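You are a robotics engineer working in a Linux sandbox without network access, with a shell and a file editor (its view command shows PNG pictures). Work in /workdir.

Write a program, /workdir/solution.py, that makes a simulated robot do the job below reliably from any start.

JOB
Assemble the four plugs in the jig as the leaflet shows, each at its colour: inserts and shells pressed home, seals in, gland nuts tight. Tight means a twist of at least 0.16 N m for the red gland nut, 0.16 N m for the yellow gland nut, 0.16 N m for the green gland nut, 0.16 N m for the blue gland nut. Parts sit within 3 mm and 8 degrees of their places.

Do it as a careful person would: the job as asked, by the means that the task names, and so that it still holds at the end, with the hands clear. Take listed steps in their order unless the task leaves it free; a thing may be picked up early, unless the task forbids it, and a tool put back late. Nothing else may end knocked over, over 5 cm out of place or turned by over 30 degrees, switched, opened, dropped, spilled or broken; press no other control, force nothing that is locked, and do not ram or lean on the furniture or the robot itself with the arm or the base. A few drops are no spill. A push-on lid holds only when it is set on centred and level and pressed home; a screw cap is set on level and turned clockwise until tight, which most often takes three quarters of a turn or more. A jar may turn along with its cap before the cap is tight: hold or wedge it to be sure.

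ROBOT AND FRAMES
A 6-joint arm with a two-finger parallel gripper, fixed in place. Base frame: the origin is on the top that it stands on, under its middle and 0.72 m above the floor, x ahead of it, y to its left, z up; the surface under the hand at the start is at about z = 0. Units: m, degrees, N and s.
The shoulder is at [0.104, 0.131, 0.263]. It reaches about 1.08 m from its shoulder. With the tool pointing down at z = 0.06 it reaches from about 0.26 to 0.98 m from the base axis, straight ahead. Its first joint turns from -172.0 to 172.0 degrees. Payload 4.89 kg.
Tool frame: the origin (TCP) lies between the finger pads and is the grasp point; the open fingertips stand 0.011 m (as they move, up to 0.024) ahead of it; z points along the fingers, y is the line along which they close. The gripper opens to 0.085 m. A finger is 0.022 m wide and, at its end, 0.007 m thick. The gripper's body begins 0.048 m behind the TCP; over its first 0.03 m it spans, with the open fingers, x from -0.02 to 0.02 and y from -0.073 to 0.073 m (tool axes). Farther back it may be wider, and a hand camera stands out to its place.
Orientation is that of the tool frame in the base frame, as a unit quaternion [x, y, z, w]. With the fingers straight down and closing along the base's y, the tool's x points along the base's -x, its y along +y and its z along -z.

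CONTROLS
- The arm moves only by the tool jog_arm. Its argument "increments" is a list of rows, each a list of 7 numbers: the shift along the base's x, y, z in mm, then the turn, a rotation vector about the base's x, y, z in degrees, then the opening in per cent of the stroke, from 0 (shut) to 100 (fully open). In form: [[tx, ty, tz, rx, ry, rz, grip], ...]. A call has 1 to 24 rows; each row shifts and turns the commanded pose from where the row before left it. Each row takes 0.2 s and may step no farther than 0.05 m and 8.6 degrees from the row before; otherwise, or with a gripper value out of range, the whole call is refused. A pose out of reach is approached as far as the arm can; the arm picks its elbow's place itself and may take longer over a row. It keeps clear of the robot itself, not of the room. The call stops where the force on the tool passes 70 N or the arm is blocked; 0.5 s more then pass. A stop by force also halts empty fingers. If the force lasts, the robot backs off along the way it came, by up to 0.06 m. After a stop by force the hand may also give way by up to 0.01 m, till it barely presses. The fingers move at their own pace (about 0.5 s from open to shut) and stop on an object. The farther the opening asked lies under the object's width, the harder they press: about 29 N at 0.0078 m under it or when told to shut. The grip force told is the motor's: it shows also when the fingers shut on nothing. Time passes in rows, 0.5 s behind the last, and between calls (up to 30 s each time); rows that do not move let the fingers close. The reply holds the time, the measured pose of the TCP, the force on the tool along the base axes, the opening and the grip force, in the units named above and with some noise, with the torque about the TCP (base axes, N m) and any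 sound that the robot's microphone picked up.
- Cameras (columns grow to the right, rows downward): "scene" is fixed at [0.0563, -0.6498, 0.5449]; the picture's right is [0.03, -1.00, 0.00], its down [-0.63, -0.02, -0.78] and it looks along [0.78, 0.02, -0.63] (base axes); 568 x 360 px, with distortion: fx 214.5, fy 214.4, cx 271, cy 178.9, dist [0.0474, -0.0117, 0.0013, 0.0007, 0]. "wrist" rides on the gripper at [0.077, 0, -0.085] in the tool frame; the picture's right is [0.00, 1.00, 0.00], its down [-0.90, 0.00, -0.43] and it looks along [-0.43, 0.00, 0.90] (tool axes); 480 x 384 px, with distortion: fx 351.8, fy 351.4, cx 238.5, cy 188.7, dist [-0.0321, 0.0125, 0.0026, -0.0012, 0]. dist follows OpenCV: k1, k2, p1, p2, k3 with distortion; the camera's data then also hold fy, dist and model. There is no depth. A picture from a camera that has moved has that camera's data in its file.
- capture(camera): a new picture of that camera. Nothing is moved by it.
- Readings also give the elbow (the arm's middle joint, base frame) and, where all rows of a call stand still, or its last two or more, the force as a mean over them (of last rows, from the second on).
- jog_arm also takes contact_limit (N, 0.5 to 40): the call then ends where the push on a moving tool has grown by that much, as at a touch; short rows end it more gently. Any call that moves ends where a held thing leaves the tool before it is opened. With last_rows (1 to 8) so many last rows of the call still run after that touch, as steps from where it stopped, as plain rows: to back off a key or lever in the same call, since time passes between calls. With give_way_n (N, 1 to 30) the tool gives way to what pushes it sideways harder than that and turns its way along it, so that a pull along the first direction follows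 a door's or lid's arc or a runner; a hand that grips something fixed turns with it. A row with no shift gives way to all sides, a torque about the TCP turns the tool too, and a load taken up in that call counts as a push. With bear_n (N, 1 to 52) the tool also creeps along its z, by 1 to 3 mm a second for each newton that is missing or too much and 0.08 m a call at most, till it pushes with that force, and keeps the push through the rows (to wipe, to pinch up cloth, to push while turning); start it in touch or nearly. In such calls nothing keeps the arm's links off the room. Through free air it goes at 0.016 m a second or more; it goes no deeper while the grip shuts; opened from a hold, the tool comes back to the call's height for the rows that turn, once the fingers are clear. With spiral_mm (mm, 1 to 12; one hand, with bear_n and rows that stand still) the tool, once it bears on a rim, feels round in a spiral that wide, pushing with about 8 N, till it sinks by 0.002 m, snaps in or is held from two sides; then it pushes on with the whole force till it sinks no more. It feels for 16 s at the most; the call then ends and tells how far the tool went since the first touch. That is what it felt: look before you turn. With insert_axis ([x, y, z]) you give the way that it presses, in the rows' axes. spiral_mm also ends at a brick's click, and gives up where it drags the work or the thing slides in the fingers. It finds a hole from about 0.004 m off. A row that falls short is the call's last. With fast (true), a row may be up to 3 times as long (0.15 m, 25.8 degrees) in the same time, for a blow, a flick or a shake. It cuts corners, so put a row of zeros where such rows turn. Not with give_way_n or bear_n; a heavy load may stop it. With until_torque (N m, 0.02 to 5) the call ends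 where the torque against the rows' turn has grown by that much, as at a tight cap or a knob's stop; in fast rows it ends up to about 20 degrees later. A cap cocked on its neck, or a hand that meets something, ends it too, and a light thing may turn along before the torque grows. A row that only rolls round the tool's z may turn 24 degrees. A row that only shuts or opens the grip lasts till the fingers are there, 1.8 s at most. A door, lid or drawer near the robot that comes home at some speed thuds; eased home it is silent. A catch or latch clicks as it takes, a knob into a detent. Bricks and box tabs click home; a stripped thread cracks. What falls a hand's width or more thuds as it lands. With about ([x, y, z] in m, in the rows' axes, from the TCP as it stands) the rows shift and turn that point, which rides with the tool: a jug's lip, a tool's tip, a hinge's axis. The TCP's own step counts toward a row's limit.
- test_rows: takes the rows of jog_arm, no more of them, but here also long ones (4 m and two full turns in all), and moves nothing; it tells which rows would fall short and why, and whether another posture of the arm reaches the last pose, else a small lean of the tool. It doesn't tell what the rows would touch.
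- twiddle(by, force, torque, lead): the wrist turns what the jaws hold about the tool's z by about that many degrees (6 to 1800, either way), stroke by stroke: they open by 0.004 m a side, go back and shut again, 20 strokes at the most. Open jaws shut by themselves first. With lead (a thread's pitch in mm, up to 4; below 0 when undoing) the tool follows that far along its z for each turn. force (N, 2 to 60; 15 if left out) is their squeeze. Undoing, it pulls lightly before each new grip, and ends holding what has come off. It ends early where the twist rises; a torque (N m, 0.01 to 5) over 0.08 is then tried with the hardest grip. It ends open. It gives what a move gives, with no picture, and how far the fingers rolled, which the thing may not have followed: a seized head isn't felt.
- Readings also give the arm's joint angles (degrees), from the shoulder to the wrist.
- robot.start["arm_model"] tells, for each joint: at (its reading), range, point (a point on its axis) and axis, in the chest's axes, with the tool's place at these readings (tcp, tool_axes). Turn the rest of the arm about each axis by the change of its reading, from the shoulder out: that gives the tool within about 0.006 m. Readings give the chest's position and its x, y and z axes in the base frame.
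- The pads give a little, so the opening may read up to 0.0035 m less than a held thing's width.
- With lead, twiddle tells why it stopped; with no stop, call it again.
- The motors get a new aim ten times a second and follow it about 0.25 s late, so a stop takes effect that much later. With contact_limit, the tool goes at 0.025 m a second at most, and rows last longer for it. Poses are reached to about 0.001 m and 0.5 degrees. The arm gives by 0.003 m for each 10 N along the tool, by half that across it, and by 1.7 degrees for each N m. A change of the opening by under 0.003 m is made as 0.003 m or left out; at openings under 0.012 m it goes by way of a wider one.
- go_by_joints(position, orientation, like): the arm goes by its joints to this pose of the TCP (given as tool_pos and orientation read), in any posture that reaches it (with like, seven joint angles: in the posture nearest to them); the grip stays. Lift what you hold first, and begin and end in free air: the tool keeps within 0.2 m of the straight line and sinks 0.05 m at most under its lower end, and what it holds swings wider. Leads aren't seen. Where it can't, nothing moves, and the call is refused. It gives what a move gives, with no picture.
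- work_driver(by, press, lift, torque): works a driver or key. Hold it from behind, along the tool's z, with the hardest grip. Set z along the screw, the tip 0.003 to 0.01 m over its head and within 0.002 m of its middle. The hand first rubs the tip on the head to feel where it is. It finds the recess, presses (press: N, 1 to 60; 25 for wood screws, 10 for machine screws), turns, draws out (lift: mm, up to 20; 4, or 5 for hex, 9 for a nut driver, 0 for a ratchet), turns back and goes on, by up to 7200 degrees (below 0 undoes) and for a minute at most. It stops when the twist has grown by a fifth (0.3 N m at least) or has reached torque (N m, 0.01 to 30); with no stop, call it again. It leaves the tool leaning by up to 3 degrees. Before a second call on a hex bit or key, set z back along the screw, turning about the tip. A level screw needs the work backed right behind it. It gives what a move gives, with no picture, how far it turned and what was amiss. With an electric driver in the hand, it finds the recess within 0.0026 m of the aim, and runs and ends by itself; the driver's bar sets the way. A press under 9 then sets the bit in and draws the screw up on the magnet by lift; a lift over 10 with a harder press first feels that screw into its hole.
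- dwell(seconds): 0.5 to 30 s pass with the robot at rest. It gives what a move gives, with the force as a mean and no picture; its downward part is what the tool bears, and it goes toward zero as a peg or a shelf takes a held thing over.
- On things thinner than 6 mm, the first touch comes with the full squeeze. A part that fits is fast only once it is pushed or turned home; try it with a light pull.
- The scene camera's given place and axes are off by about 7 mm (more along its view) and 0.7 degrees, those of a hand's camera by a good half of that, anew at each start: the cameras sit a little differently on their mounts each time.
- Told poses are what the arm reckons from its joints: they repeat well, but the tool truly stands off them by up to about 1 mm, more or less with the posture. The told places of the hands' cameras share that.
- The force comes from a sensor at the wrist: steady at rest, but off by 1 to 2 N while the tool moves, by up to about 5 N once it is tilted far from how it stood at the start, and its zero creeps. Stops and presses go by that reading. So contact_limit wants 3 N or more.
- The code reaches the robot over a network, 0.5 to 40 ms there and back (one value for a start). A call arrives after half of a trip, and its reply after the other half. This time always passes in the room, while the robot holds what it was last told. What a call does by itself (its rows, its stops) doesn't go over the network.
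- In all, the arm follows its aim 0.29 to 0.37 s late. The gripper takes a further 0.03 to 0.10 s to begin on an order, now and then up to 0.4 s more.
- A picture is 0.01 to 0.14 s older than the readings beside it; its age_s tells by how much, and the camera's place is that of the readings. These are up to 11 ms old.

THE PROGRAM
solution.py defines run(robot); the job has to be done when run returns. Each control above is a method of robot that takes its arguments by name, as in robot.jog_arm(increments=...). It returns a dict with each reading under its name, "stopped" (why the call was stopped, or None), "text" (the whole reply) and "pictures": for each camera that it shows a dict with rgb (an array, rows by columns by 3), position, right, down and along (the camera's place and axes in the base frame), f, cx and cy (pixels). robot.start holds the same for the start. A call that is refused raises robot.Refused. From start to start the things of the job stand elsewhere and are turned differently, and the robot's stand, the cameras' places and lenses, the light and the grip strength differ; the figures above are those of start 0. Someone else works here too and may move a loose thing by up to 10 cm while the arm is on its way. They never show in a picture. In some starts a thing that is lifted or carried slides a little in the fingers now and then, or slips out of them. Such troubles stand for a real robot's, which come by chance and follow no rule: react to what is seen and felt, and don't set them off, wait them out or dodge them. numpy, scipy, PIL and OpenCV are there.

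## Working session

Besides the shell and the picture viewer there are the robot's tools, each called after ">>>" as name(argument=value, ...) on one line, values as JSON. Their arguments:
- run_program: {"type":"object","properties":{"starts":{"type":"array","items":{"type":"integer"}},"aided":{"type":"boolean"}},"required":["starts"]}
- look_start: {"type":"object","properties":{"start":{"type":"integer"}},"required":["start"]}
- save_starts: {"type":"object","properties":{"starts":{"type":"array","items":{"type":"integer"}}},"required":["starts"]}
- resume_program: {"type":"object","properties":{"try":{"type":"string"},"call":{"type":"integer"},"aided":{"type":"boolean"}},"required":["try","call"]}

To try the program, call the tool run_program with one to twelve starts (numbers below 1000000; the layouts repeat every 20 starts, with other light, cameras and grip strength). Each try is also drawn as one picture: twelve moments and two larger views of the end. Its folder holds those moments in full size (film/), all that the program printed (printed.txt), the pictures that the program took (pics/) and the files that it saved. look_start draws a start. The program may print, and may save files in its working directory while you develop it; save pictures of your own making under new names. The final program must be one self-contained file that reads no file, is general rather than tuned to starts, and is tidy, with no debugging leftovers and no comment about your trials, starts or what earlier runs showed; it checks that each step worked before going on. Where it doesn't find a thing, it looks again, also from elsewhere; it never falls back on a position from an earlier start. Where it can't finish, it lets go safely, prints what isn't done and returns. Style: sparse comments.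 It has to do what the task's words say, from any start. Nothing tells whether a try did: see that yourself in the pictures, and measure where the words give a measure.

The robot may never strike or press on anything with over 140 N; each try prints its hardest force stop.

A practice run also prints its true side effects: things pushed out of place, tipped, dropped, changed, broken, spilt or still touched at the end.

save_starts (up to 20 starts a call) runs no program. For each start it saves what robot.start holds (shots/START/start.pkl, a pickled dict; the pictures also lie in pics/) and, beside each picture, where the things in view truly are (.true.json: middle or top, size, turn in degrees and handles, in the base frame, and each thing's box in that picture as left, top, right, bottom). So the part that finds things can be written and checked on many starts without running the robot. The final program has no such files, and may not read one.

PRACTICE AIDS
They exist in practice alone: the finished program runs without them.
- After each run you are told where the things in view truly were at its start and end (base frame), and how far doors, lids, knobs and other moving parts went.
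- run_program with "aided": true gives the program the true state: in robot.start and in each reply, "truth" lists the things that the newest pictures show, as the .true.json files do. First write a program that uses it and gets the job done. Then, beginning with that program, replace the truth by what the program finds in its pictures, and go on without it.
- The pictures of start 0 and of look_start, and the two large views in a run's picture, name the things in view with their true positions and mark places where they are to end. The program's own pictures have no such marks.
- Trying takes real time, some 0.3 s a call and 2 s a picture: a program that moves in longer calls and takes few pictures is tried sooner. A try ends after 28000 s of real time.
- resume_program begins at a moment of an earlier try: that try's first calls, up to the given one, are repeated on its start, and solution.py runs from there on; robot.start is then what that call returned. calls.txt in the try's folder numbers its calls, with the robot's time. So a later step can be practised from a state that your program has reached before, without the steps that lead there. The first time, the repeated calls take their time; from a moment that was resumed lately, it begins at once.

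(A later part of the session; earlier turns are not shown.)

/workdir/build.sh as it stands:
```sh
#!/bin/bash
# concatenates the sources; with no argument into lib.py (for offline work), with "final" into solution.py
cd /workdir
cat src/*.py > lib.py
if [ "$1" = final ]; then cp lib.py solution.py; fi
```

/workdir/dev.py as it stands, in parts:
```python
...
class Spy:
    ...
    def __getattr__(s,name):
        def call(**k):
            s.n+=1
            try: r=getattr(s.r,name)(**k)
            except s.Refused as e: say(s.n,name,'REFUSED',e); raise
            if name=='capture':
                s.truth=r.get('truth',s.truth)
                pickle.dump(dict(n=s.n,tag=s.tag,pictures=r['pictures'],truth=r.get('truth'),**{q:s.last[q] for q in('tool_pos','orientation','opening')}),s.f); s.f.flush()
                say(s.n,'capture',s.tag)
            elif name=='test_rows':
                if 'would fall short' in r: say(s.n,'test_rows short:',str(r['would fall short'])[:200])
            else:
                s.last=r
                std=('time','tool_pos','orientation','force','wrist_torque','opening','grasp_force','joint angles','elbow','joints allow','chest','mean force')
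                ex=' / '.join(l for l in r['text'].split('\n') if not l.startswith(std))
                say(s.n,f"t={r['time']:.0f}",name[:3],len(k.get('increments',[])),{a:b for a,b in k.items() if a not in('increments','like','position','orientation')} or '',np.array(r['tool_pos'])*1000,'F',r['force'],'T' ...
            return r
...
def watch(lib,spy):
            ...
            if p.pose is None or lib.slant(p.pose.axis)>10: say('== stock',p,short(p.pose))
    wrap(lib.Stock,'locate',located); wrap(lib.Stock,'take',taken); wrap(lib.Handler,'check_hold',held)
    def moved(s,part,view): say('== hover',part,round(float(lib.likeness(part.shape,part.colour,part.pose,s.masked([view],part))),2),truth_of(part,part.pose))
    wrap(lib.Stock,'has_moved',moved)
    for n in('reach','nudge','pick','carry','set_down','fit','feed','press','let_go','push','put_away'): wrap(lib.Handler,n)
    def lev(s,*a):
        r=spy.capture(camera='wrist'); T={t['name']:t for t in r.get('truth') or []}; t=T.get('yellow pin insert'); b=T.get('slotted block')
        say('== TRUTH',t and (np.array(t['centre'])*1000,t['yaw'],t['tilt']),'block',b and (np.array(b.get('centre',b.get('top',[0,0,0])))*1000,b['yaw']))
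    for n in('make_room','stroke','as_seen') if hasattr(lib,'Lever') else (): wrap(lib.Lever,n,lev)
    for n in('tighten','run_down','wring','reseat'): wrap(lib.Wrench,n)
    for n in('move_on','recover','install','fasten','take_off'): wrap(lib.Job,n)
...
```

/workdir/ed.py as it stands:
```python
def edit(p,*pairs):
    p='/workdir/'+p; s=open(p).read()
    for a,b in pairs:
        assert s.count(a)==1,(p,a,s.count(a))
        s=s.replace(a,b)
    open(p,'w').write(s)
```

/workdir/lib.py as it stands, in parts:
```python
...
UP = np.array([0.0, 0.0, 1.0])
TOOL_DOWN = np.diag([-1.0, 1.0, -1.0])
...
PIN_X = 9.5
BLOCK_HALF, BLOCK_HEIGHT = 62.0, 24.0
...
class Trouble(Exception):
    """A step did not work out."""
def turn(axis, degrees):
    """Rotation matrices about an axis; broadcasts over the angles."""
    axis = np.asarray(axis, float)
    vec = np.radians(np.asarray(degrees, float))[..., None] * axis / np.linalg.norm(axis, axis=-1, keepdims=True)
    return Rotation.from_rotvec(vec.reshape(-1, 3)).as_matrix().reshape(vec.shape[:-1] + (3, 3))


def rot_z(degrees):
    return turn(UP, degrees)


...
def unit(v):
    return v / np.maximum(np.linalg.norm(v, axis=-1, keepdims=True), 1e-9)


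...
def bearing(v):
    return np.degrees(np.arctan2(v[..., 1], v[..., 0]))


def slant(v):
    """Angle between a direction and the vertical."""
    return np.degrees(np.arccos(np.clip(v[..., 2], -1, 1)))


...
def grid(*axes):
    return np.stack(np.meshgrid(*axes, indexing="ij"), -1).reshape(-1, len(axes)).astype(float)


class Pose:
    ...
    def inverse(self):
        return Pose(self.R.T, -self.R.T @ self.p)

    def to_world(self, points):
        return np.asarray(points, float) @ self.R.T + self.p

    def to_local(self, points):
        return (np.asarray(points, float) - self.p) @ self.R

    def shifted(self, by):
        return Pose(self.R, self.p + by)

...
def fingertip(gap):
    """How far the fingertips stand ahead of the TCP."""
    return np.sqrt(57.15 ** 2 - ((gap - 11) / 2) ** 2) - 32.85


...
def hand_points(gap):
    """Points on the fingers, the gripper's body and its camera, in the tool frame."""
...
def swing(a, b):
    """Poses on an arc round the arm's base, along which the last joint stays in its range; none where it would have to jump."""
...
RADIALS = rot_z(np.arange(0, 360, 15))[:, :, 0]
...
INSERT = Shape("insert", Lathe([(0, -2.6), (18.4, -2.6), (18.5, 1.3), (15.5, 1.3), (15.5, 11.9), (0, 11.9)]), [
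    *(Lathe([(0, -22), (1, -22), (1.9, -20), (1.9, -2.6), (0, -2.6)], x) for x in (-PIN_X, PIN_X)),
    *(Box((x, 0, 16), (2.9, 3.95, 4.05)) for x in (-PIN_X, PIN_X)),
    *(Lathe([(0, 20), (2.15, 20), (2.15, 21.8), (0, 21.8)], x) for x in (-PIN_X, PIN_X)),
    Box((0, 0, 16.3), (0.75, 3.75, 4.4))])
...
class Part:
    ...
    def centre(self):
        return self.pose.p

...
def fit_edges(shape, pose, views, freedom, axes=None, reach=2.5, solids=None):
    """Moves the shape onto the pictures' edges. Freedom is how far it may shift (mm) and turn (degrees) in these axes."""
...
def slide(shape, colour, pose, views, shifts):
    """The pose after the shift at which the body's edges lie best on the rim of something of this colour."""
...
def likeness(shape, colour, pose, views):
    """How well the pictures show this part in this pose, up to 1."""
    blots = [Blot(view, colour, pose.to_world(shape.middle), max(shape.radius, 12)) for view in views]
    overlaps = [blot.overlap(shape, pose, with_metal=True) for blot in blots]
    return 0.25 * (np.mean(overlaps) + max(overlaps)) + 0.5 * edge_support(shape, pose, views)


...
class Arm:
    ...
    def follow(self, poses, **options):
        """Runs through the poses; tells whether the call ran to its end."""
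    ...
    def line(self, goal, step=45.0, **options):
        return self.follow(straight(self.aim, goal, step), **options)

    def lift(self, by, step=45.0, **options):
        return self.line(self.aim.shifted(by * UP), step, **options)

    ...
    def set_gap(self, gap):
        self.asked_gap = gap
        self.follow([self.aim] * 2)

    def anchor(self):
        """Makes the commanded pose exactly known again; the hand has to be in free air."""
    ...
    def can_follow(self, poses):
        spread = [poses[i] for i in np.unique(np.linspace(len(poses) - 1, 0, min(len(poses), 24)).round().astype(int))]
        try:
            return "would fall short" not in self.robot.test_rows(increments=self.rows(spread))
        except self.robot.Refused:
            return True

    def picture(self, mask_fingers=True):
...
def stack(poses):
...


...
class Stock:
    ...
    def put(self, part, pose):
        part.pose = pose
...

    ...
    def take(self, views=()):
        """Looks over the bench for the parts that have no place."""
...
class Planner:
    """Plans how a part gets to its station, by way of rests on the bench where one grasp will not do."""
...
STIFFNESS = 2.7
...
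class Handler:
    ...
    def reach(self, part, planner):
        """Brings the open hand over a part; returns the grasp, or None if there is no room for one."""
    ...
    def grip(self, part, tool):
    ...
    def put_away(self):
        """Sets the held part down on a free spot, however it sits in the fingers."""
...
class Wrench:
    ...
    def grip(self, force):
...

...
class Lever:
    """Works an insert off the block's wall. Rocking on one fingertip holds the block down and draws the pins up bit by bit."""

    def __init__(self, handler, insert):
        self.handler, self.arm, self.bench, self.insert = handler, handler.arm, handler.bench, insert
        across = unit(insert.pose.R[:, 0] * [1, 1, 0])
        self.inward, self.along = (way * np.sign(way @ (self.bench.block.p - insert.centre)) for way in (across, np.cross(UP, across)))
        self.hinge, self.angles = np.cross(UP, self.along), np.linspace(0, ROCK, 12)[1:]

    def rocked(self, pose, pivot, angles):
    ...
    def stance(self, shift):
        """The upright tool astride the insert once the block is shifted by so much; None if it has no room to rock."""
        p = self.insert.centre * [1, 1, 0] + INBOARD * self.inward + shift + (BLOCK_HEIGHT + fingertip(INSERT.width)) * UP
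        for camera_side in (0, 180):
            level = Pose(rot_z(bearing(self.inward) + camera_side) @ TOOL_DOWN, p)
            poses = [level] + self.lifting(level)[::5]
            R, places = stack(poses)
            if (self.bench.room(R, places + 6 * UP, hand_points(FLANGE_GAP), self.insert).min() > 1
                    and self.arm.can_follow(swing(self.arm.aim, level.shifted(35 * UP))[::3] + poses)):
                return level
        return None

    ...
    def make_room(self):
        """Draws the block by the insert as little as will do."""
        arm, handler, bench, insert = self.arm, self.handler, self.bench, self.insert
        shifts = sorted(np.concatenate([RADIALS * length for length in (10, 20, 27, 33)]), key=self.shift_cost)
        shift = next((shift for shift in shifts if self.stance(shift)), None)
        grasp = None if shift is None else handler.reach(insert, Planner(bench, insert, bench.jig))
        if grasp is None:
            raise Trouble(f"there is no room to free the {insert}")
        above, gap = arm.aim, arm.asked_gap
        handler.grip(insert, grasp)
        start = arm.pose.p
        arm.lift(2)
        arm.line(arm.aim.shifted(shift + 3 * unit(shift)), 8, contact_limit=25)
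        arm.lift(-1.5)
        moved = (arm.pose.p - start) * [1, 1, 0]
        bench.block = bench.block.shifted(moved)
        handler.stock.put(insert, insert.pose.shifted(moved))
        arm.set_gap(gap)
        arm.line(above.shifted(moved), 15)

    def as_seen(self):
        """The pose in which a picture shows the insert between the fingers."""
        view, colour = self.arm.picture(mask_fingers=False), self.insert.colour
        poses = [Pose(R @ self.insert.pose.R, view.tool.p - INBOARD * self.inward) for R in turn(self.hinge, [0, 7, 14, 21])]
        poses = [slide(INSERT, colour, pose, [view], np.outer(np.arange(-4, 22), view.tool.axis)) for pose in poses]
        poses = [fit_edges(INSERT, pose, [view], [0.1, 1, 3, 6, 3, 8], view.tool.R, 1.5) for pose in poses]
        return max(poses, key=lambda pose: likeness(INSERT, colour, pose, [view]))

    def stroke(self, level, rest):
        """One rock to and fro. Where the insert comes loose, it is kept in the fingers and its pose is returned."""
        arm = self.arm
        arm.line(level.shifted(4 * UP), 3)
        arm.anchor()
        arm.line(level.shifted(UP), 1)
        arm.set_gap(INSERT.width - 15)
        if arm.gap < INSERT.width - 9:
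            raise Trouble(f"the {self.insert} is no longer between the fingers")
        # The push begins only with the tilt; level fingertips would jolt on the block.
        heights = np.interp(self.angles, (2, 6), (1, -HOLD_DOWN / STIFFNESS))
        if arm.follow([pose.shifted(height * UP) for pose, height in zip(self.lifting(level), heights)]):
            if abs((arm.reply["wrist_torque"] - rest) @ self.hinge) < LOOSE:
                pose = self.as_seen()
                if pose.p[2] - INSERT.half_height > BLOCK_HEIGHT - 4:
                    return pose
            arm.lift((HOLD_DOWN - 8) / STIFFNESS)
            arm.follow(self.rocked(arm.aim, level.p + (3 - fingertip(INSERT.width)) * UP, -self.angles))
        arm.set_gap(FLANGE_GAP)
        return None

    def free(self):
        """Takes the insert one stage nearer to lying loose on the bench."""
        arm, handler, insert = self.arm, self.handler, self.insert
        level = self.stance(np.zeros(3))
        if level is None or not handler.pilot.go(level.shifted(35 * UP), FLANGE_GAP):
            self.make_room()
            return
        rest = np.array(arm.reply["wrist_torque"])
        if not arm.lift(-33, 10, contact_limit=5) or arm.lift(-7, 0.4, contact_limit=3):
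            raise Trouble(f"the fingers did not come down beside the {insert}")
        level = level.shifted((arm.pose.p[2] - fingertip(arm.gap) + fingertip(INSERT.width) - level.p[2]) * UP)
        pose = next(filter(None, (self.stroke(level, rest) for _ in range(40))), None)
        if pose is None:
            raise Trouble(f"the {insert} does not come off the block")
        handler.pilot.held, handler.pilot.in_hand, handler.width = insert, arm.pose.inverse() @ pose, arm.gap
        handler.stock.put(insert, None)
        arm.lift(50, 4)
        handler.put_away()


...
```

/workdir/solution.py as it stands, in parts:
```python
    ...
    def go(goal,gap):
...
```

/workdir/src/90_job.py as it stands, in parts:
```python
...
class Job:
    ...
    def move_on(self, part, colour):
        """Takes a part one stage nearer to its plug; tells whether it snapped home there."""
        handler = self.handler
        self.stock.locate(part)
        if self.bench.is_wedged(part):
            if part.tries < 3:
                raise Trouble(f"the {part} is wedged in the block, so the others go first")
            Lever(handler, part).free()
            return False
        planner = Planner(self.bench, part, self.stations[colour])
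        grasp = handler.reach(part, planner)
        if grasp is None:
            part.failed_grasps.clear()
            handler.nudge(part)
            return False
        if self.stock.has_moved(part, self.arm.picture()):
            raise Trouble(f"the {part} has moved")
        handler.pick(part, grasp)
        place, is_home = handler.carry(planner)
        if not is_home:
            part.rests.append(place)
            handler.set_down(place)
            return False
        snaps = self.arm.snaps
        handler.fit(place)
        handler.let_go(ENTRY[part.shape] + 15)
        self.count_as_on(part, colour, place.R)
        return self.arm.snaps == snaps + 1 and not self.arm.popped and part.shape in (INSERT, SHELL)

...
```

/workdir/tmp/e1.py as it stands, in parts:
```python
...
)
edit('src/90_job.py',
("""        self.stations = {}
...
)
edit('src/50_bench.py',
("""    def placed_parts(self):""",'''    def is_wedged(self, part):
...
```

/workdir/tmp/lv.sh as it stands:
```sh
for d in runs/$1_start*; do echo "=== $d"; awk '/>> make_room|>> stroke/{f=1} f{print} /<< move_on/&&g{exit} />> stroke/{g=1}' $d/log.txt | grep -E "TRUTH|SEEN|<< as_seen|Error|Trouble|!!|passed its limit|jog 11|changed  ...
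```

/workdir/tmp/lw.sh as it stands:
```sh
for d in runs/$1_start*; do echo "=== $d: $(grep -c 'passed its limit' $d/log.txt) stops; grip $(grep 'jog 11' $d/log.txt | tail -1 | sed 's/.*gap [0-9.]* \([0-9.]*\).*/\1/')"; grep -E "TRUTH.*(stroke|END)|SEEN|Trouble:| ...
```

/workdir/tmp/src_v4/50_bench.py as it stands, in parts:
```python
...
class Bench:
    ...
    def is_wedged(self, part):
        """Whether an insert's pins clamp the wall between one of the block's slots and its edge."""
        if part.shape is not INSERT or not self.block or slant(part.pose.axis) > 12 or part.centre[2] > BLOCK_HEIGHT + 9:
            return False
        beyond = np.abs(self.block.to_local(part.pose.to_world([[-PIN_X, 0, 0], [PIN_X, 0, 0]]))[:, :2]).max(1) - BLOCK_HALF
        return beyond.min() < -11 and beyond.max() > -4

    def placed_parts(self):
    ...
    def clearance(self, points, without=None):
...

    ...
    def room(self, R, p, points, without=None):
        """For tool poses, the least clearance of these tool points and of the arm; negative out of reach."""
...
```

>>> run_program(starts=[12,32,172,232], aided=true)

```text
start 12: the program ran to its end; ended at 81 s after 57 calls; force stops 0; side effects: site yellow insert is still touched; picture: runs/067_start12/film.png
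truly, at the start (base frame, m): cord seal middle [0.311, -0.774, 0.009], turned -173.0 degrees; cord seal middle [0.385, -0.721, 0.009], turned -152.0 degrees; cord seal middle [0.422, -0.782, 0.009], turned -56.0 degrees; cord seal middle [0.292, -0.982, 0.009], turned 34.0 degrees; red pin insert middle [0.274, -0.223, 0.027], turned -89.0 degrees; red plug shell middle [0.16, -0.811, 0.022], turned -54.0 degrees; red gland nut middle [0.318, -0.357, 0.011], turned -61.0 degrees; yellow pin insert middle [0.208, -0.202, 0.028], turned 94.0 degrees; yellow plug shell middle [0.254, -0.93, 0.022], turned -116.0 degrees; yellow gland nut middle [0.405, -0.425, 0.011], turned -88.0 degrees; green pin insert middle [0.274, -0.289, 0.027], turned -89.0 degrees; green plug shell middle [0.163, -0.714, 0.022], turned -36.0 degrees; green gland nut middle [0.416, -0.338, 0.011], turned -100.0 degrees; blue pin insert middle [0.229, -0.37, 0.022], turned 47.0 degrees; blue plug shell middle [0.335, -0.825, 0.022], turned -85.0 degrees; blue gland nut middle [0.508, -0.293, 0.011], turned 88.0 degrees
truly, at the end (base frame, m): cord seal middle [0.311, -0.774, 0.009], turned -173.0 degrees; cord seal middle [0.385, -0.721, 0.009], turned -152.0 degrees; cord seal middle [0.422, -0.782, 0.009], turned -56.0 degrees; cord seal middle [0.292, -0.982, 0.009], turned 34.0 degrees; red pin insert middle [0.306, -0.243, 0.027], turned -86.0 degrees; red plug shell middle [0.16, -0.811, 0.022], turned -54.0 degrees; red gland nut middle [0.318, -0.357, 0.011], turned -61.0 degrees; yellow pin insert middle [0.241, -0.225, 0.087], turned 94.0 degrees; yellow plug shell middle [0.254, -0.93, 0.022], turned -116.0 degrees; yellow gland nut middle [0.405, -0.425, 0.011], turned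 -88.0 degrees; green pin insert middle [0.31, -0.308, 0.027], turned -87.0 degrees; green plug shell middle [0.163, -0.714, 0.022], turned -36.0 degrees; green gland nut middle [0.416, -0.338, 0.011], turned -100.0 degrees; blue pin insert middle [0.229, -0.37, 0.022], turned 47.0 degrees; blue plug shell middle [0.335, -0.825, 0.022], turned -85.0 degrees; blue gland nut middle [0.508, -0.293, 0.011], turned 88.0 degrees

start 32: the program ran to its end; ended at 116 s after 88 calls; force stops 2, the hardest at 70 N; side effects: site yellow insert is still touched; picture: runs/067_start32/film.png
truly, at the start (base frame, m): cord seal middle [0.311, -0.774, 0.009], turned -173.0 degrees; cord seal middle [0.385, -0.721, 0.009], turned -152.0 degrees; cord seal middle [0.422, -0.782, 0.009], turned -56.0 degrees; cord seal middle [0.292, -0.982, 0.009], turned 34.0 degrees; red pin insert middle [0.274, -0.223, 0.027], turned -89.0 degrees; red plug shell middle [0.16, -0.811, 0.022], turned -54.0 degrees; red gland nut middle [0.318, -0.357, 0.011], turned -61.0 degrees; yellow pin insert middle [0.208, -0.202, 0.028], turned 94.0 degrees; yellow plug shell middle [0.254, -0.93, 0.022], turned -116.0 degrees; yellow gland nut middle [0.405, -0.425, 0.011], turned -88.0 degrees; green pin insert middle [0.274, -0.289, 0.027], turned -89.0 degrees; green plug shell middle [0.163, -0.714, 0.022], turned -36.0 degrees; green gland nut middle [0.416, -0.338, 0.011], turned -100.0 degrees; blue pin insert middle [0.229, -0.37, 0.022], turned 47.0 degrees; blue plug shell middle [0.335, -0.825, 0.022], turned -85.0 degrees; blue gland nut middle [0.508, -0.293, 0.011], turned 88.0 degrees
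truly, at the end (base frame, m): cord seal middle [0.311, -0.774, 0.009], turned -173.0 degrees; cord seal middle [0.385, -0.721, 0.009], turned -152.0 degrees; cord seal middle [0.422, -0.782, 0.009], turned -56.0 degrees; cord seal middle [0.292, -0.982, 0.009], turned 34.0 degrees; red pin insert middle [0.304, -0.247, 0.027], turned -90.0 degrees; red plug shell middle [0.16, -0.811, 0.022], turned -54.0 degrees; red gland nut middle [0.318, -0.357, 0.011], turned -61.0 degrees; yellow pin insert middle [0.24, -0.228, 0.087], turned 91.0 degrees; yellow plug shell middle [0.254, -0.93, 0.022], turned -116.0 degrees; yellow gland nut middle [0.405, -0.425, 0.011], turned -88.0 degrees; green pin insert middle [0.306, -0.313, 0.027], turned -90.0 degrees; green plug shell middle [0.163, -0.714, 0.022], turned -36.0 degrees; green gland nut middle [0.416, -0.338, 0.011], turned -100.0 degrees; blue pin insert middle [0.229, -0.37, 0.022], turned 47.0 degrees; blue plug shell middle [0.335, -0.825, 0.022], turned -85.0 degrees; blue gland nut middle [0.508, -0.293, 0.011], turned 88.0 degrees

start 172: the program ran to its end; ended at 74 s after 56 calls; force stops 1, the hardest at 70 N; side effects: site yellow insert is still touched; picture: runs/067_start172/film.png
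truly, at the start (base frame, m): cord seal middle [0.311, -0.774, 0.009], turned -173.0 degrees; cord seal middle [0.385, -0.721, 0.009], turned -152.0 degrees; cord seal middle [0.422, -0.782, 0.009], turned -56.0 degrees; cord seal middle [0.292, -0.982, 0.009], turned 34.0 degrees; red pin insert middle [0.274, -0.223, 0.027], turned -89.0 degrees; red plug shell middle [0.16, -0.811, 0.022], turned -54.0 degrees; red gland nut middle [0.318, -0.357, 0.011], turned -61.0 degrees; yellow pin insert middle [0.208, -0.202, 0.028], turned 94.0 degrees; yellow plug shell middle [0.254, -0.93, 0.022], turned -116.0 degrees; yellow gland nut middle [0.405, -0.425, 0.011], turned -88.0 degrees; green pin insert middle [0.274, -0.289, 0.027], turned -89.0 degrees; green plug shell middle [0.163, -0.714, 0.022], turned -36.0 degrees; green gland nut middle [0.416, -0.338, 0.011], turned -100.0 degrees; blue pin insert middle [0.229, -0.37, 0.022], turned 47.0 degrees; blue plug shell middle [0.335, -0.825, 0.022], turned -85.0 degrees; blue gland nut middle [0.508, -0.293, 0.011], turned 88.0 degrees
truly, at the end (base frame, m): cord seal middle [0.311, -0.774, 0.009], turned -173.0 degrees; cord seal middle [0.385, -0.721, 0.009], turned -152.0 degrees; cord seal middle [0.422, -0.782, 0.009], turned -56.0 degrees; cord seal middle [0.292, -0.982, 0.009], turned 34.0 degrees; red pin insert middle [0.306, -0.246, 0.027], turned -86.0 degrees; red plug shell middle [0.16, -0.811, 0.022], turned -54.0 degrees; red gland nut middle [0.318, -0.357, 0.011], turned -61.0 degrees; yellow pin insert middle [0.24, -0.226, 0.087], turned 93.0 degrees; yellow plug shell middle [0.254, -0.93, 0.022], turned -116.0 degrees; yellow gland nut middle [0.405, -0.425, 0.011], turned -88.0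 degrees; green pin insert middle [0.309, -0.311, 0.027], turned -88.0 degrees; green plug shell middle [0.163, -0.714, 0.022], turned -36.0 degrees; green gland nut middle [0.416, -0.338, 0.011], turned -100.0 degrees; blue pin insert middle [0.229, -0.37, 0.022], turned 47.0 degrees; blue plug shell middle [0.335, -0.825, 0.022], turned -85.0 degrees; blue gland nut middle [0.508, -0.293, 0.011], turned 88.0 degrees

start 232: the program ran to its end; ended at 56 s after 41 calls; force stops 0; side effects: site yellow insert is still touched; picture: runs/067_start232/film.png
truly, at the start (base frame, m): cord seal middle [0.311, -0.774, 0.009], turned -173.0 degrees; cord seal middle [0.385, -0.721, 0.009], turned -152.0 degrees; cord seal middle [0.422, -0.782, 0.009], turned -56.0 degrees; cord seal middle [0.292, -0.982, 0.009], turned 34.0 degrees; red pin insert middle [0.274, -0.223, 0.027], turned -89.0 degrees; red plug shell middle [0.16, -0.811, 0.022], turned -54.0 degrees; red gland nut middle [0.318, -0.357, 0.011], turned -61.0 degrees; yellow pin insert middle [0.208, -0.202, 0.028], turned 94.0 degrees; yellow plug shell middle [0.254, -0.93, 0.022], turned -116.0 degrees; yellow gland nut middle [0.405, -0.425, 0.011], turned -88.0 degrees; green pin insert middle [0.274, -0.289, 0.027], turned -89.0 degrees; green plug shell middle [0.163, -0.714, 0.022], turned -36.0 degrees; green gland nut middle [0.416, -0.338, 0.011], turned -100.0 degrees; blue pin insert middle [0.229, -0.37, 0.022], turned 47.0 degrees; blue plug shell middle [0.335, -0.825, 0.022], turned -85.0 degrees; blue gland nut middle [0.508, -0.293, 0.011], turned 88.0 degrees
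truly, at the end (base frame, m): cord seal middle [0.311, -0.774, 0.009], turned -173.0 degrees; cord seal middle [0.385, -0.721, 0.009], turned -152.0 degrees; cord seal middle [0.422, -0.782, 0.009], turned -56.0 degrees; cord seal middle [0.292, -0.982, 0.009], turned 34.0 degrees; red pin insert middle [0.302, -0.244, 0.027], turned -87.0 degrees; red plug shell middle [0.16, -0.811, 0.022], turned -54.0 degrees; red gland nut middle [0.318, -0.357, 0.011], turned -61.0 degrees; yellow pin insert middle [0.24, -0.225, 0.087], turned 93.0 degrees; yellow plug shell middle [0.254, -0.93, 0.022], turned -116.0 degrees; yellow gland nut middle [0.405, -0.425, 0.011], turned -88.0 degrees; green pin insert middle [0.306, -0.31, 0.027], turned -87.0 degrees; green plug shell middle [0.163, -0.714, 0.022], turned -36.0 degrees; green gland nut middle [0.416, -0.338, 0.011], turned -100.0 degrees; blue pin insert middle [0.229, -0.37, 0.022], turned 47.0 degrees; blue plug shell middle [0.335, -0.825, 0.022], turned -85.0 degrees; blue gland nut middle [0.508, -0.293, 0.011], turned 88.0 degrees
```

```bash
cd /workdir && bash tmp/lw.sh 067
```

```text
=== runs/067_start12: 0 stops; grip 30.3
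z30 t0 y93; z34 t9 y94; z36 t17 y93; z40 t20 y94; SEEN <241.2 -226.9 45.3 tilt 1.8 x@94> z45 t2 y94; TRUTH 57 END [ 241. -225.   87.] (94.0, 2) 
=== runs/067_start172: 1 stops; grip 25.8
z28 t2 y93; z32 t4 y93; z35 t13 y93; z39 t17 y93; SEEN <240.1 -226.6 45.2 tilt 4.7 x@93> z45 t5 y93; TRUTH 56 END [ 240. -226.   87.] (93.0, 5) 
=== runs/067_start232: 0 stops; grip 37.7
z33 t5 y93; z39 t6 y93; SEEN <243.0 -227.5 49.6 tilt 16.1 x@93> z44 t16 y93; TRUTH 41 END [ 240. -225.   87.] (93.0, 16) 
=== runs/067_start32: 2 stops; grip 25.3
z28 t1 y93; z28 t4 y92; z29 t0 y91; z29 t1 y90; z33 t9 y91; z35 t16 y91; z39 t19 y91; z40 t17 y91; SEEN <241.7 -227.1 46.0 tilt 3.0 x@91> z44 t3 y91; TRUTH 88 END [ 240. -228.   87.] (91.0, 4) 
```

```bash
cd /workdir && python - <<'EOF'
from ed import edit
edit('src/50_bench.py',('''        if part.shape is not INSERT or not self.block or slant(part.pose.axis) > 12 or part.centre[2] > BLOCK_HEIGHT + 9:
            return False
        beyond = np.abs(self.block.to_local(part.pose.to_world([[-PIN_X, 0, 0], [PIN_X, 0, 0]]))[:, :2]).max(1) - BLOCK_HALF
        return beyond.min() < -11 and beyond.max() > -4
''','''        if part.shape is not INSERT or not self.block or slant(part.pose.axis) > 35:
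            return False
        tips = part.pose.to_world(grid([-PIN_X, PIN_X], [0], [-INSERT.half_height]))
        beyond = np.abs(self.block.to_local(tips)[:, :2]).max(1) - BLOCK_HALF
        return tips[:, 2].max() < BLOCK_HEIGHT - 2 and beyond.min() < -11 and beyond.max() > -4
'''))
EOF
cat > src/85_wedged.py <<'EOF'


# ---------------------------------------------------------------- freeing a wedged insert

ROCK_ANGLES = np.arange(2.0, 23.0, 2.0)
FLANGE_GAP, FULCRUM, INBOARD = 44.0, 26.0, 3.0
HOLD_DOWN, LOOSE = 22.0, 0.45


class Lever:
    """Works an insert off the block's wall. Rocking on one fingertip holds the block down and draws the pins up bit by bit."""

    def __init__(self, handler, insert):
        self.handler, self.arm, self.bench, self.insert = handler, handler.arm, handler.bench, insert
        across = unit(insert.pose.R[:, 0] * [1, 1, 0])
        self.inward, self.along = (way * np.sign(way @ (self.bench.block.p - insert.centre)) for way in (across, np.cross(UP, across)))
        self.hinge = np.cross(UP, self.along)

    def rocked(self, pose, pivot, angles):
        return [Pose(R @ pose.R, pivot + R @ (pose.p - pivot)) for R in turn(self.hinge, angles)]

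    def prising(self, level):
        return self.rocked(level, level.p - fingertip(INSERT.width) * UP + FULCRUM * self.along, ROCK_ANGLES)

    def stance(self, shift):
        """The upright tool astride the insert once the block is shifted by so much; None if it has no room to rock."""
        p = self.insert.centre * [1, 1, 0] + INBOARD * self.inward + shift + (BLOCK_HEIGHT + fingertip(INSERT.width)) * UP
        for camera_side in (0, 180):
            level = Pose(rot_z(bearing(self.inward) + camera_side) @ TOOL_DOWN, p)
            poses = [level] + self.prising(level)[::5]
            R, places = stack(poses)
            if (self.bench.room(R, places + 6 * UP, hand_points(FLANGE_GAP), self.insert).min() > 1
                    and self.arm.can_follow(swing(self.arm.aim, level.shifted(35 * UP))[::3] + poses)):
                return level
        return None

    def shift_cost(self, shift):
        block = self.bench.block
        points = block.to_world(grid(*2 * [np.linspace(-BLOCK_HALF, BLOCK_HALF, 13)], [0])) + shift
        new_ground = points[np.abs(block.to_local(points)).max(1) > BLOCK_HALF + 4]
        return np.linalg.norm(shift) + 20 * (self.bench.clearance(new_ground, self.insert) < 1).any()

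    def make_room(self):
        """Draws the block by the insert, as little as will do."""
        arm, handler, bench, insert = self.arm, self.handler, self.bench, self.insert
        shifts = sorted(np.concatenate([RADIALS * length for length in range(4, 35, 3)]), key=self.shift_cost)
        shift = next((shift for shift in shifts if self.stance(shift)), None)
        grasp = None if shift is None else handler.reach(insert, Planner(bench, insert, bench.jig))
        if grasp is None:
            raise Trouble(f"there is no room to free the {insert}")
        above, gap = arm.aim, arm.asked_gap
        handler.grip(insert, grasp)
        start = arm.pose.p
        arm.lift(2)
        arm.line(arm.aim.shifted(shift + 2 * unit(shift)), 8, contact_limit=25)
        arm.lift(-1.5)
        moved = (arm.pose.p - start) * [1, 1, 0]
        bench.block = bench.block.shifted(moved)
        handler.stock.put(insert, insert.pose.shifted(moved))
        arm.set_gap(gap)
        arm.line(above.shifted(moved), 15)

    def as_seen(self):
        """The pose in which a picture shows the insert between the fingers."""
        view, colour = self.arm.picture(mask_fingers=False), self.insert.colour
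        poses = [Pose(R @ rot_z(bearing(self.inward)), view.tool.p - INBOARD * self.inward) for R in turn(self.hinge, [0, 7, 14, 21])]
        poses = [slide(INSERT, colour, pose, [view], np.outer(np.arange(-4, 22), view.tool.axis)) for pose in poses]
        poses = [fit_edges(INSERT, pose, [view], [0.1, 1, 3, 6, 3, 8], view.tool.R, 1.5) for pose in poses]
        return max(poses, key=lambda pose: likeness(INSERT, colour, pose, [view]))

    def rock(self, level, rest):
        """One stroke to and fro. Where the insert comes loose, the fingers keep hold of it and its pose is returned."""
        arm = self.arm
        arm.line(level.shifted(4 * UP), 3)
        arm.anchor()
        arm.line(level.shifted(UP), 1)
        arm.set_gap(INSERT.width - 15)
        if arm.gap < INSERT.width - 9:
            raise Trouble(f"the {self.insert} is no longer between the fingers")
        # The push begins only with the tilt; level fingertips would jolt on the block.
        heights = np.interp(ROCK_ANGLES, (2, 6), (1, -HOLD_DOWN / STIFFNESS))
        if arm.follow([pose.shifted(height * UP) for pose, height in zip(self.prising(level), heights)]):
            if abs((arm.reply["wrist_torque"] - rest) @ self.hinge) < LOOSE:
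                pose = self.as_seen()
                if pose.p[2] - INSERT.half_height > BLOCK_HEIGHT - 4:
                    return pose
            arm.lift((HOLD_DOWN - 8) / STIFFNESS)
            arm.follow(self.rocked(arm.aim, level.p + (3 - fingertip(INSERT.width)) * UP, -ROCK_ANGLES))
        arm.set_gap(FLANGE_GAP)
        return None

    def free(self, level):
        arm, handler, insert = self.arm, self.handler, self.insert
        if not handler.pilot.go(level.shifted(35 * UP), FLANGE_GAP):
            raise Trouble(f"found no way to the {insert}")
        rest = np.array(arm.reply["wrist_torque"])
        if not arm.lift(-33, 10, contact_limit=5) or arm.lift(-7, 0.4, contact_limit=3):
            raise Trouble(f"the fingers did not come down beside the {insert}")
        level = level.shifted((arm.pose.p[2] - fingertip(arm.gap) + fingertip(INSERT.width) - level.p[2]) * UP)
        pose = next(filter(None, (self.rock(level, rest) for _ in range(40))), None)
        if pose is None:
            raise Trouble(f"the {insert} does not come off the block")
        handler.pilot.held, handler.pilot.in_hand, handler.width = insert, arm.pose.inverse() @ pose, arm.gap
        handler.stock.put(insert, None)
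        arm.lift(50, 4)
        handler.put_away()
        handler.stock.take()

    def work(self):
        """Takes the insert one stage nearer to lying loose on the bench."""
        level = self.stance(np.zeros(3))
        if level:
            self.free(level)
        else:
            self.make_room()
EOF
python - <<'EOF'
from ed import edit
edit('src/90_job.py',('Lever(handler, part).free()','Lever(handler, part).work()'))
edit('dev.py',("('make_room','stroke','as_seen')","('make_room','rock','as_seen')"))
EOF
sed -i 's/>> stroke/>> rock/g' tmp/lv.sh; ./build.sh final && python tmp/unused.py; cp solution.py tmp/final_v5.py; sed -n '/def move_on/,/def feel/p' src/90_job.py
```

```text
['__matmul__', '__str__', 'run']
152
    def move_on(self, part, colour):
        """Takes a part one stage nearer to its plug; tells whether it snapped home there."""
        handler = self.handler
        self.stock.locate(part)
        if self.bench.is_wedged(part):
            if part.tries < 3:
                raise Trouble(f"the {part} is wedged in the block, so the others go first")
            Lever(handler, part).work()
            return False
        planner = Planner(self.bench, part, self.stations[colour])
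        grasp = handler.reach(part, planner)
        if grasp is None:
            part.failed_grasps.clear()
            handler.nudge(part)
            return False
        if self.stock.has_moved(part, self.arm.picture()):
            raise Trouble(f"the {part} has moved")
        handler.pick(part, grasp)
        place, is_home = handler.carry(planner)
        if not is_home:
            part.rests.append(place)
            handler.set_down(place)
            return False
        snaps = self.arm.snaps
        handler.fit(place)
        handler.let_go(ENTRY[part.shape] + 15)
        self.count_as_on(part, colour, place.R)
        return self.arm.snaps == snaps + 1 and not self.arm.popped and part.shape in (INSERT, SHELL)

    def feel(self, part, force, highest):
```

```bash
cd /workdir && ./build.sh final && cmp solution.py tmp/final_v5.py && wc solution.py && python -c "import ast;ast.parse(open('solution.py').read())" && ls runs | tail -5 && cat src/85_wedged.py
```

```text
  2070  12302 104240 solution.py
066_start92
067_start12
067_start172
067_start232
067_start32


# ---------------------------------------------------------------- freeing a wedged insert

ROCK_ANGLES = np.arange(2.0, 23.0, 2.0)
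FLANGE_GAP, FULCRUM, INBOARD = 44.0, 26.0, 3.0
HOLD_DOWN, LOOSE = 22.0, 0.45


class Lever:
    """Works an insert off the block's wall. Rocking on one fingertip holds the block down and draws the pins up bit by bit."""

    def __init__(self, handler, insert):
        self.handler, self.arm, self.bench, self.insert = handler, handler.arm, handler.bench, insert
        across = unit(insert.pose.R[:, 0] * [1, 1, 0])
        self.inward, self.along = (way * np.sign(way @ (self.bench.block.p - insert.centre)) for way in (across, np.cross(UP, across)))
        self.hinge = np.cross(UP, self.along)

    def rocked(self, pose, pivot, angles):
        return [Pose(R @ pose.R, pivot + R @ (pose.p - pivot)) for R in turn(self.hinge, angles)]

    def prising(self, level):
        return self.rocked(level, level.p - fingertip(INSERT.width) * UP + FULCRUM * self.along, ROCK_ANGLES)

    def stance(self, shift):
        """The upright tool astride the insert once the block is shifted by so much; None if it has no room to rock."""
        p = self.insert.centre * [1, 1, 0] + INBOARD * self.inward + shift + (BLOCK_HEIGHT + fingertip(INSERT.width)) * UP
        for camera_side in (0, 180):
            level = Pose(rot_z(bearing(self.inward) + camera_side) @ TOOL_DOWN, p)
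            poses = [level] + self.prising(level)[::5]
            R, places = stack(poses)
            if (self.bench.room(R, places + 6 * UP, hand_points(FLANGE_GAP), self.insert).min() > 1
                    and self.arm.can_follow(swing(self.arm.aim, level.shifted(35 * UP))[::3] + poses)):
                return level
        return None

    def shift_cost(self, shift):
        block = self.bench.block
        points = block.to_world(grid(*2 * [np.linspace(-BLOCK_HALF, BLOCK_HALF, 13)], [0])) + shift
        new_ground = points[np.abs(block.to_local(points)).max(1) > BLOCK_HALF + 4]
        return np.linalg.norm(shift) + 20 * (self.bench.clearance(new_ground, self.insert) < 1).any()

    def make_room(self):
        """Draws the block by the insert, as little as will do."""
        arm, handler, bench, insert = self.arm, self.handler, self.bench, self.insert
        shifts = sorted(np.concatenate([RADIALS * length for length in range(4, 35, 3)]), key=self.shift_cost)
        shift = next((shift for shift in shifts if self.stance(shift)), None)
        grasp = None if shift is None else handler.reach(insert, Planner(bench, insert, bench.jig))
        if grasp is None:
            raise Trouble(f"there is no room to free the {insert}")
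        above, gap = arm.aim, arm.asked_gap
        handler.grip(insert, grasp)
        start = arm.pose.p
        arm.lift(2)
        arm.line(arm.aim.shifted(shift + 2 * unit(shift)), 8, contact_limit=25)
        arm.lift(-1.5)
        moved = (arm.pose.p - start) * [1, 1, 0]
        bench.block = bench.block.shifted(moved)
        handler.stock.put(insert, insert.pose.shifted(moved))
        arm.set_gap(gap)
        arm.line(above.shifted(moved), 15)

    def as_seen(self):
        """The pose in which a picture shows the insert between the fingers."""
        view, colour = self.arm.picture(mask_fingers=False), self.insert.colour
        poses = [Pose(R @ rot_z(bearing(self.inward)), view.tool.p - INBOARD * self.inward) for R in turn(self.hinge, [0, 7, 14, 21])]
        poses = [slide(INSERT, colour, pose, [view], np.outer(np.arange(-4, 22), view.tool.axis)) for pose in poses]
        poses = [fit_edges(INSERT, pose, [view], [0.1, 1, 3, 6, 3, 8], view.tool.R, 1.5) for pose in poses]
        return max(poses, key=lambda pose: likeness(INSERT, colour, pose, [view]))

    def rock(self, level, rest):
        """One stroke to and fro. Where the insert comes loose, the fingers keep hold of it and its pose is returned."""
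        arm = self.arm
        arm.line(level.shifted(4 * UP), 3)
        arm.anchor()
        arm.line(level.shifted(UP), 1)
        arm.set_gap(INSERT.width - 15)
        if arm.gap < INSERT.width - 9:
            raise Trouble(f"the {self.insert} is no longer between the fingers")
        # The push begins only with the tilt; level fingertips would jolt on the block.
        heights = np.interp(ROCK_ANGLES, (2, 6), (1, -HOLD_DOWN / STIFFNESS))
        if arm.follow([pose.shifted(height * UP) for pose, height in zip(self.prising(level), heights)]):
            if abs((arm.reply["wrist_torque"] - rest) @ self.hinge) < LOOSE:
                pose = self.as_seen()
                if pose.p[2] - INSERT.half_height > BLOCK_HEIGHT - 4:
                    return pose
            arm.lift((HOLD_DOWN - 8) / STIFFNESS)
            arm.follow(self.rocked(arm.aim, level.p + (3 - fingertip(INSERT.width)) * UP, -ROCK_ANGLES))
        arm.set_gap(FLANGE_GAP)
        return None

    def free(self, level):
        arm, handler, insert = self.arm, self.handler, self.insert
        if not handler.pilot.go(level.shifted(35 * UP), FLANGE_GAP):
            raise Trouble(f"found no way to the {insert}")
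        rest = np.array(arm.reply["wrist_torque"])
        if not arm.lift(-33, 10, contact_limit=5) or arm.lift(-7, 0.4, contact_limit=3):
            raise Trouble(f"the fingers did not come down beside the {insert}")
        level = level.shifted((arm.pose.p[2] - fingertip(arm.gap) + fingertip(INSERT.width) - level.p[2]) * UP)
        pose = next(filter(None, (self.rock(level, rest) for _ in range(40))), None)
        if pose is None:
            raise Trouble(f"the {insert} does not come off the block")
        handler.pilot.held, handler.pilot.in_hand, handler.width = insert, arm.pose.inverse() @ pose, arm.gap
        handler.stock.put(insert, None)
        arm.lift(50, 4)
        handler.put_away()
        handler.stock.take()

    def work(self):
        """Takes the insert one stage nearer to lying loose on the bench."""
        level = self.stance(np.zeros(3))
        if level:
            self.free(level)
        else:
            self.make_room()
```

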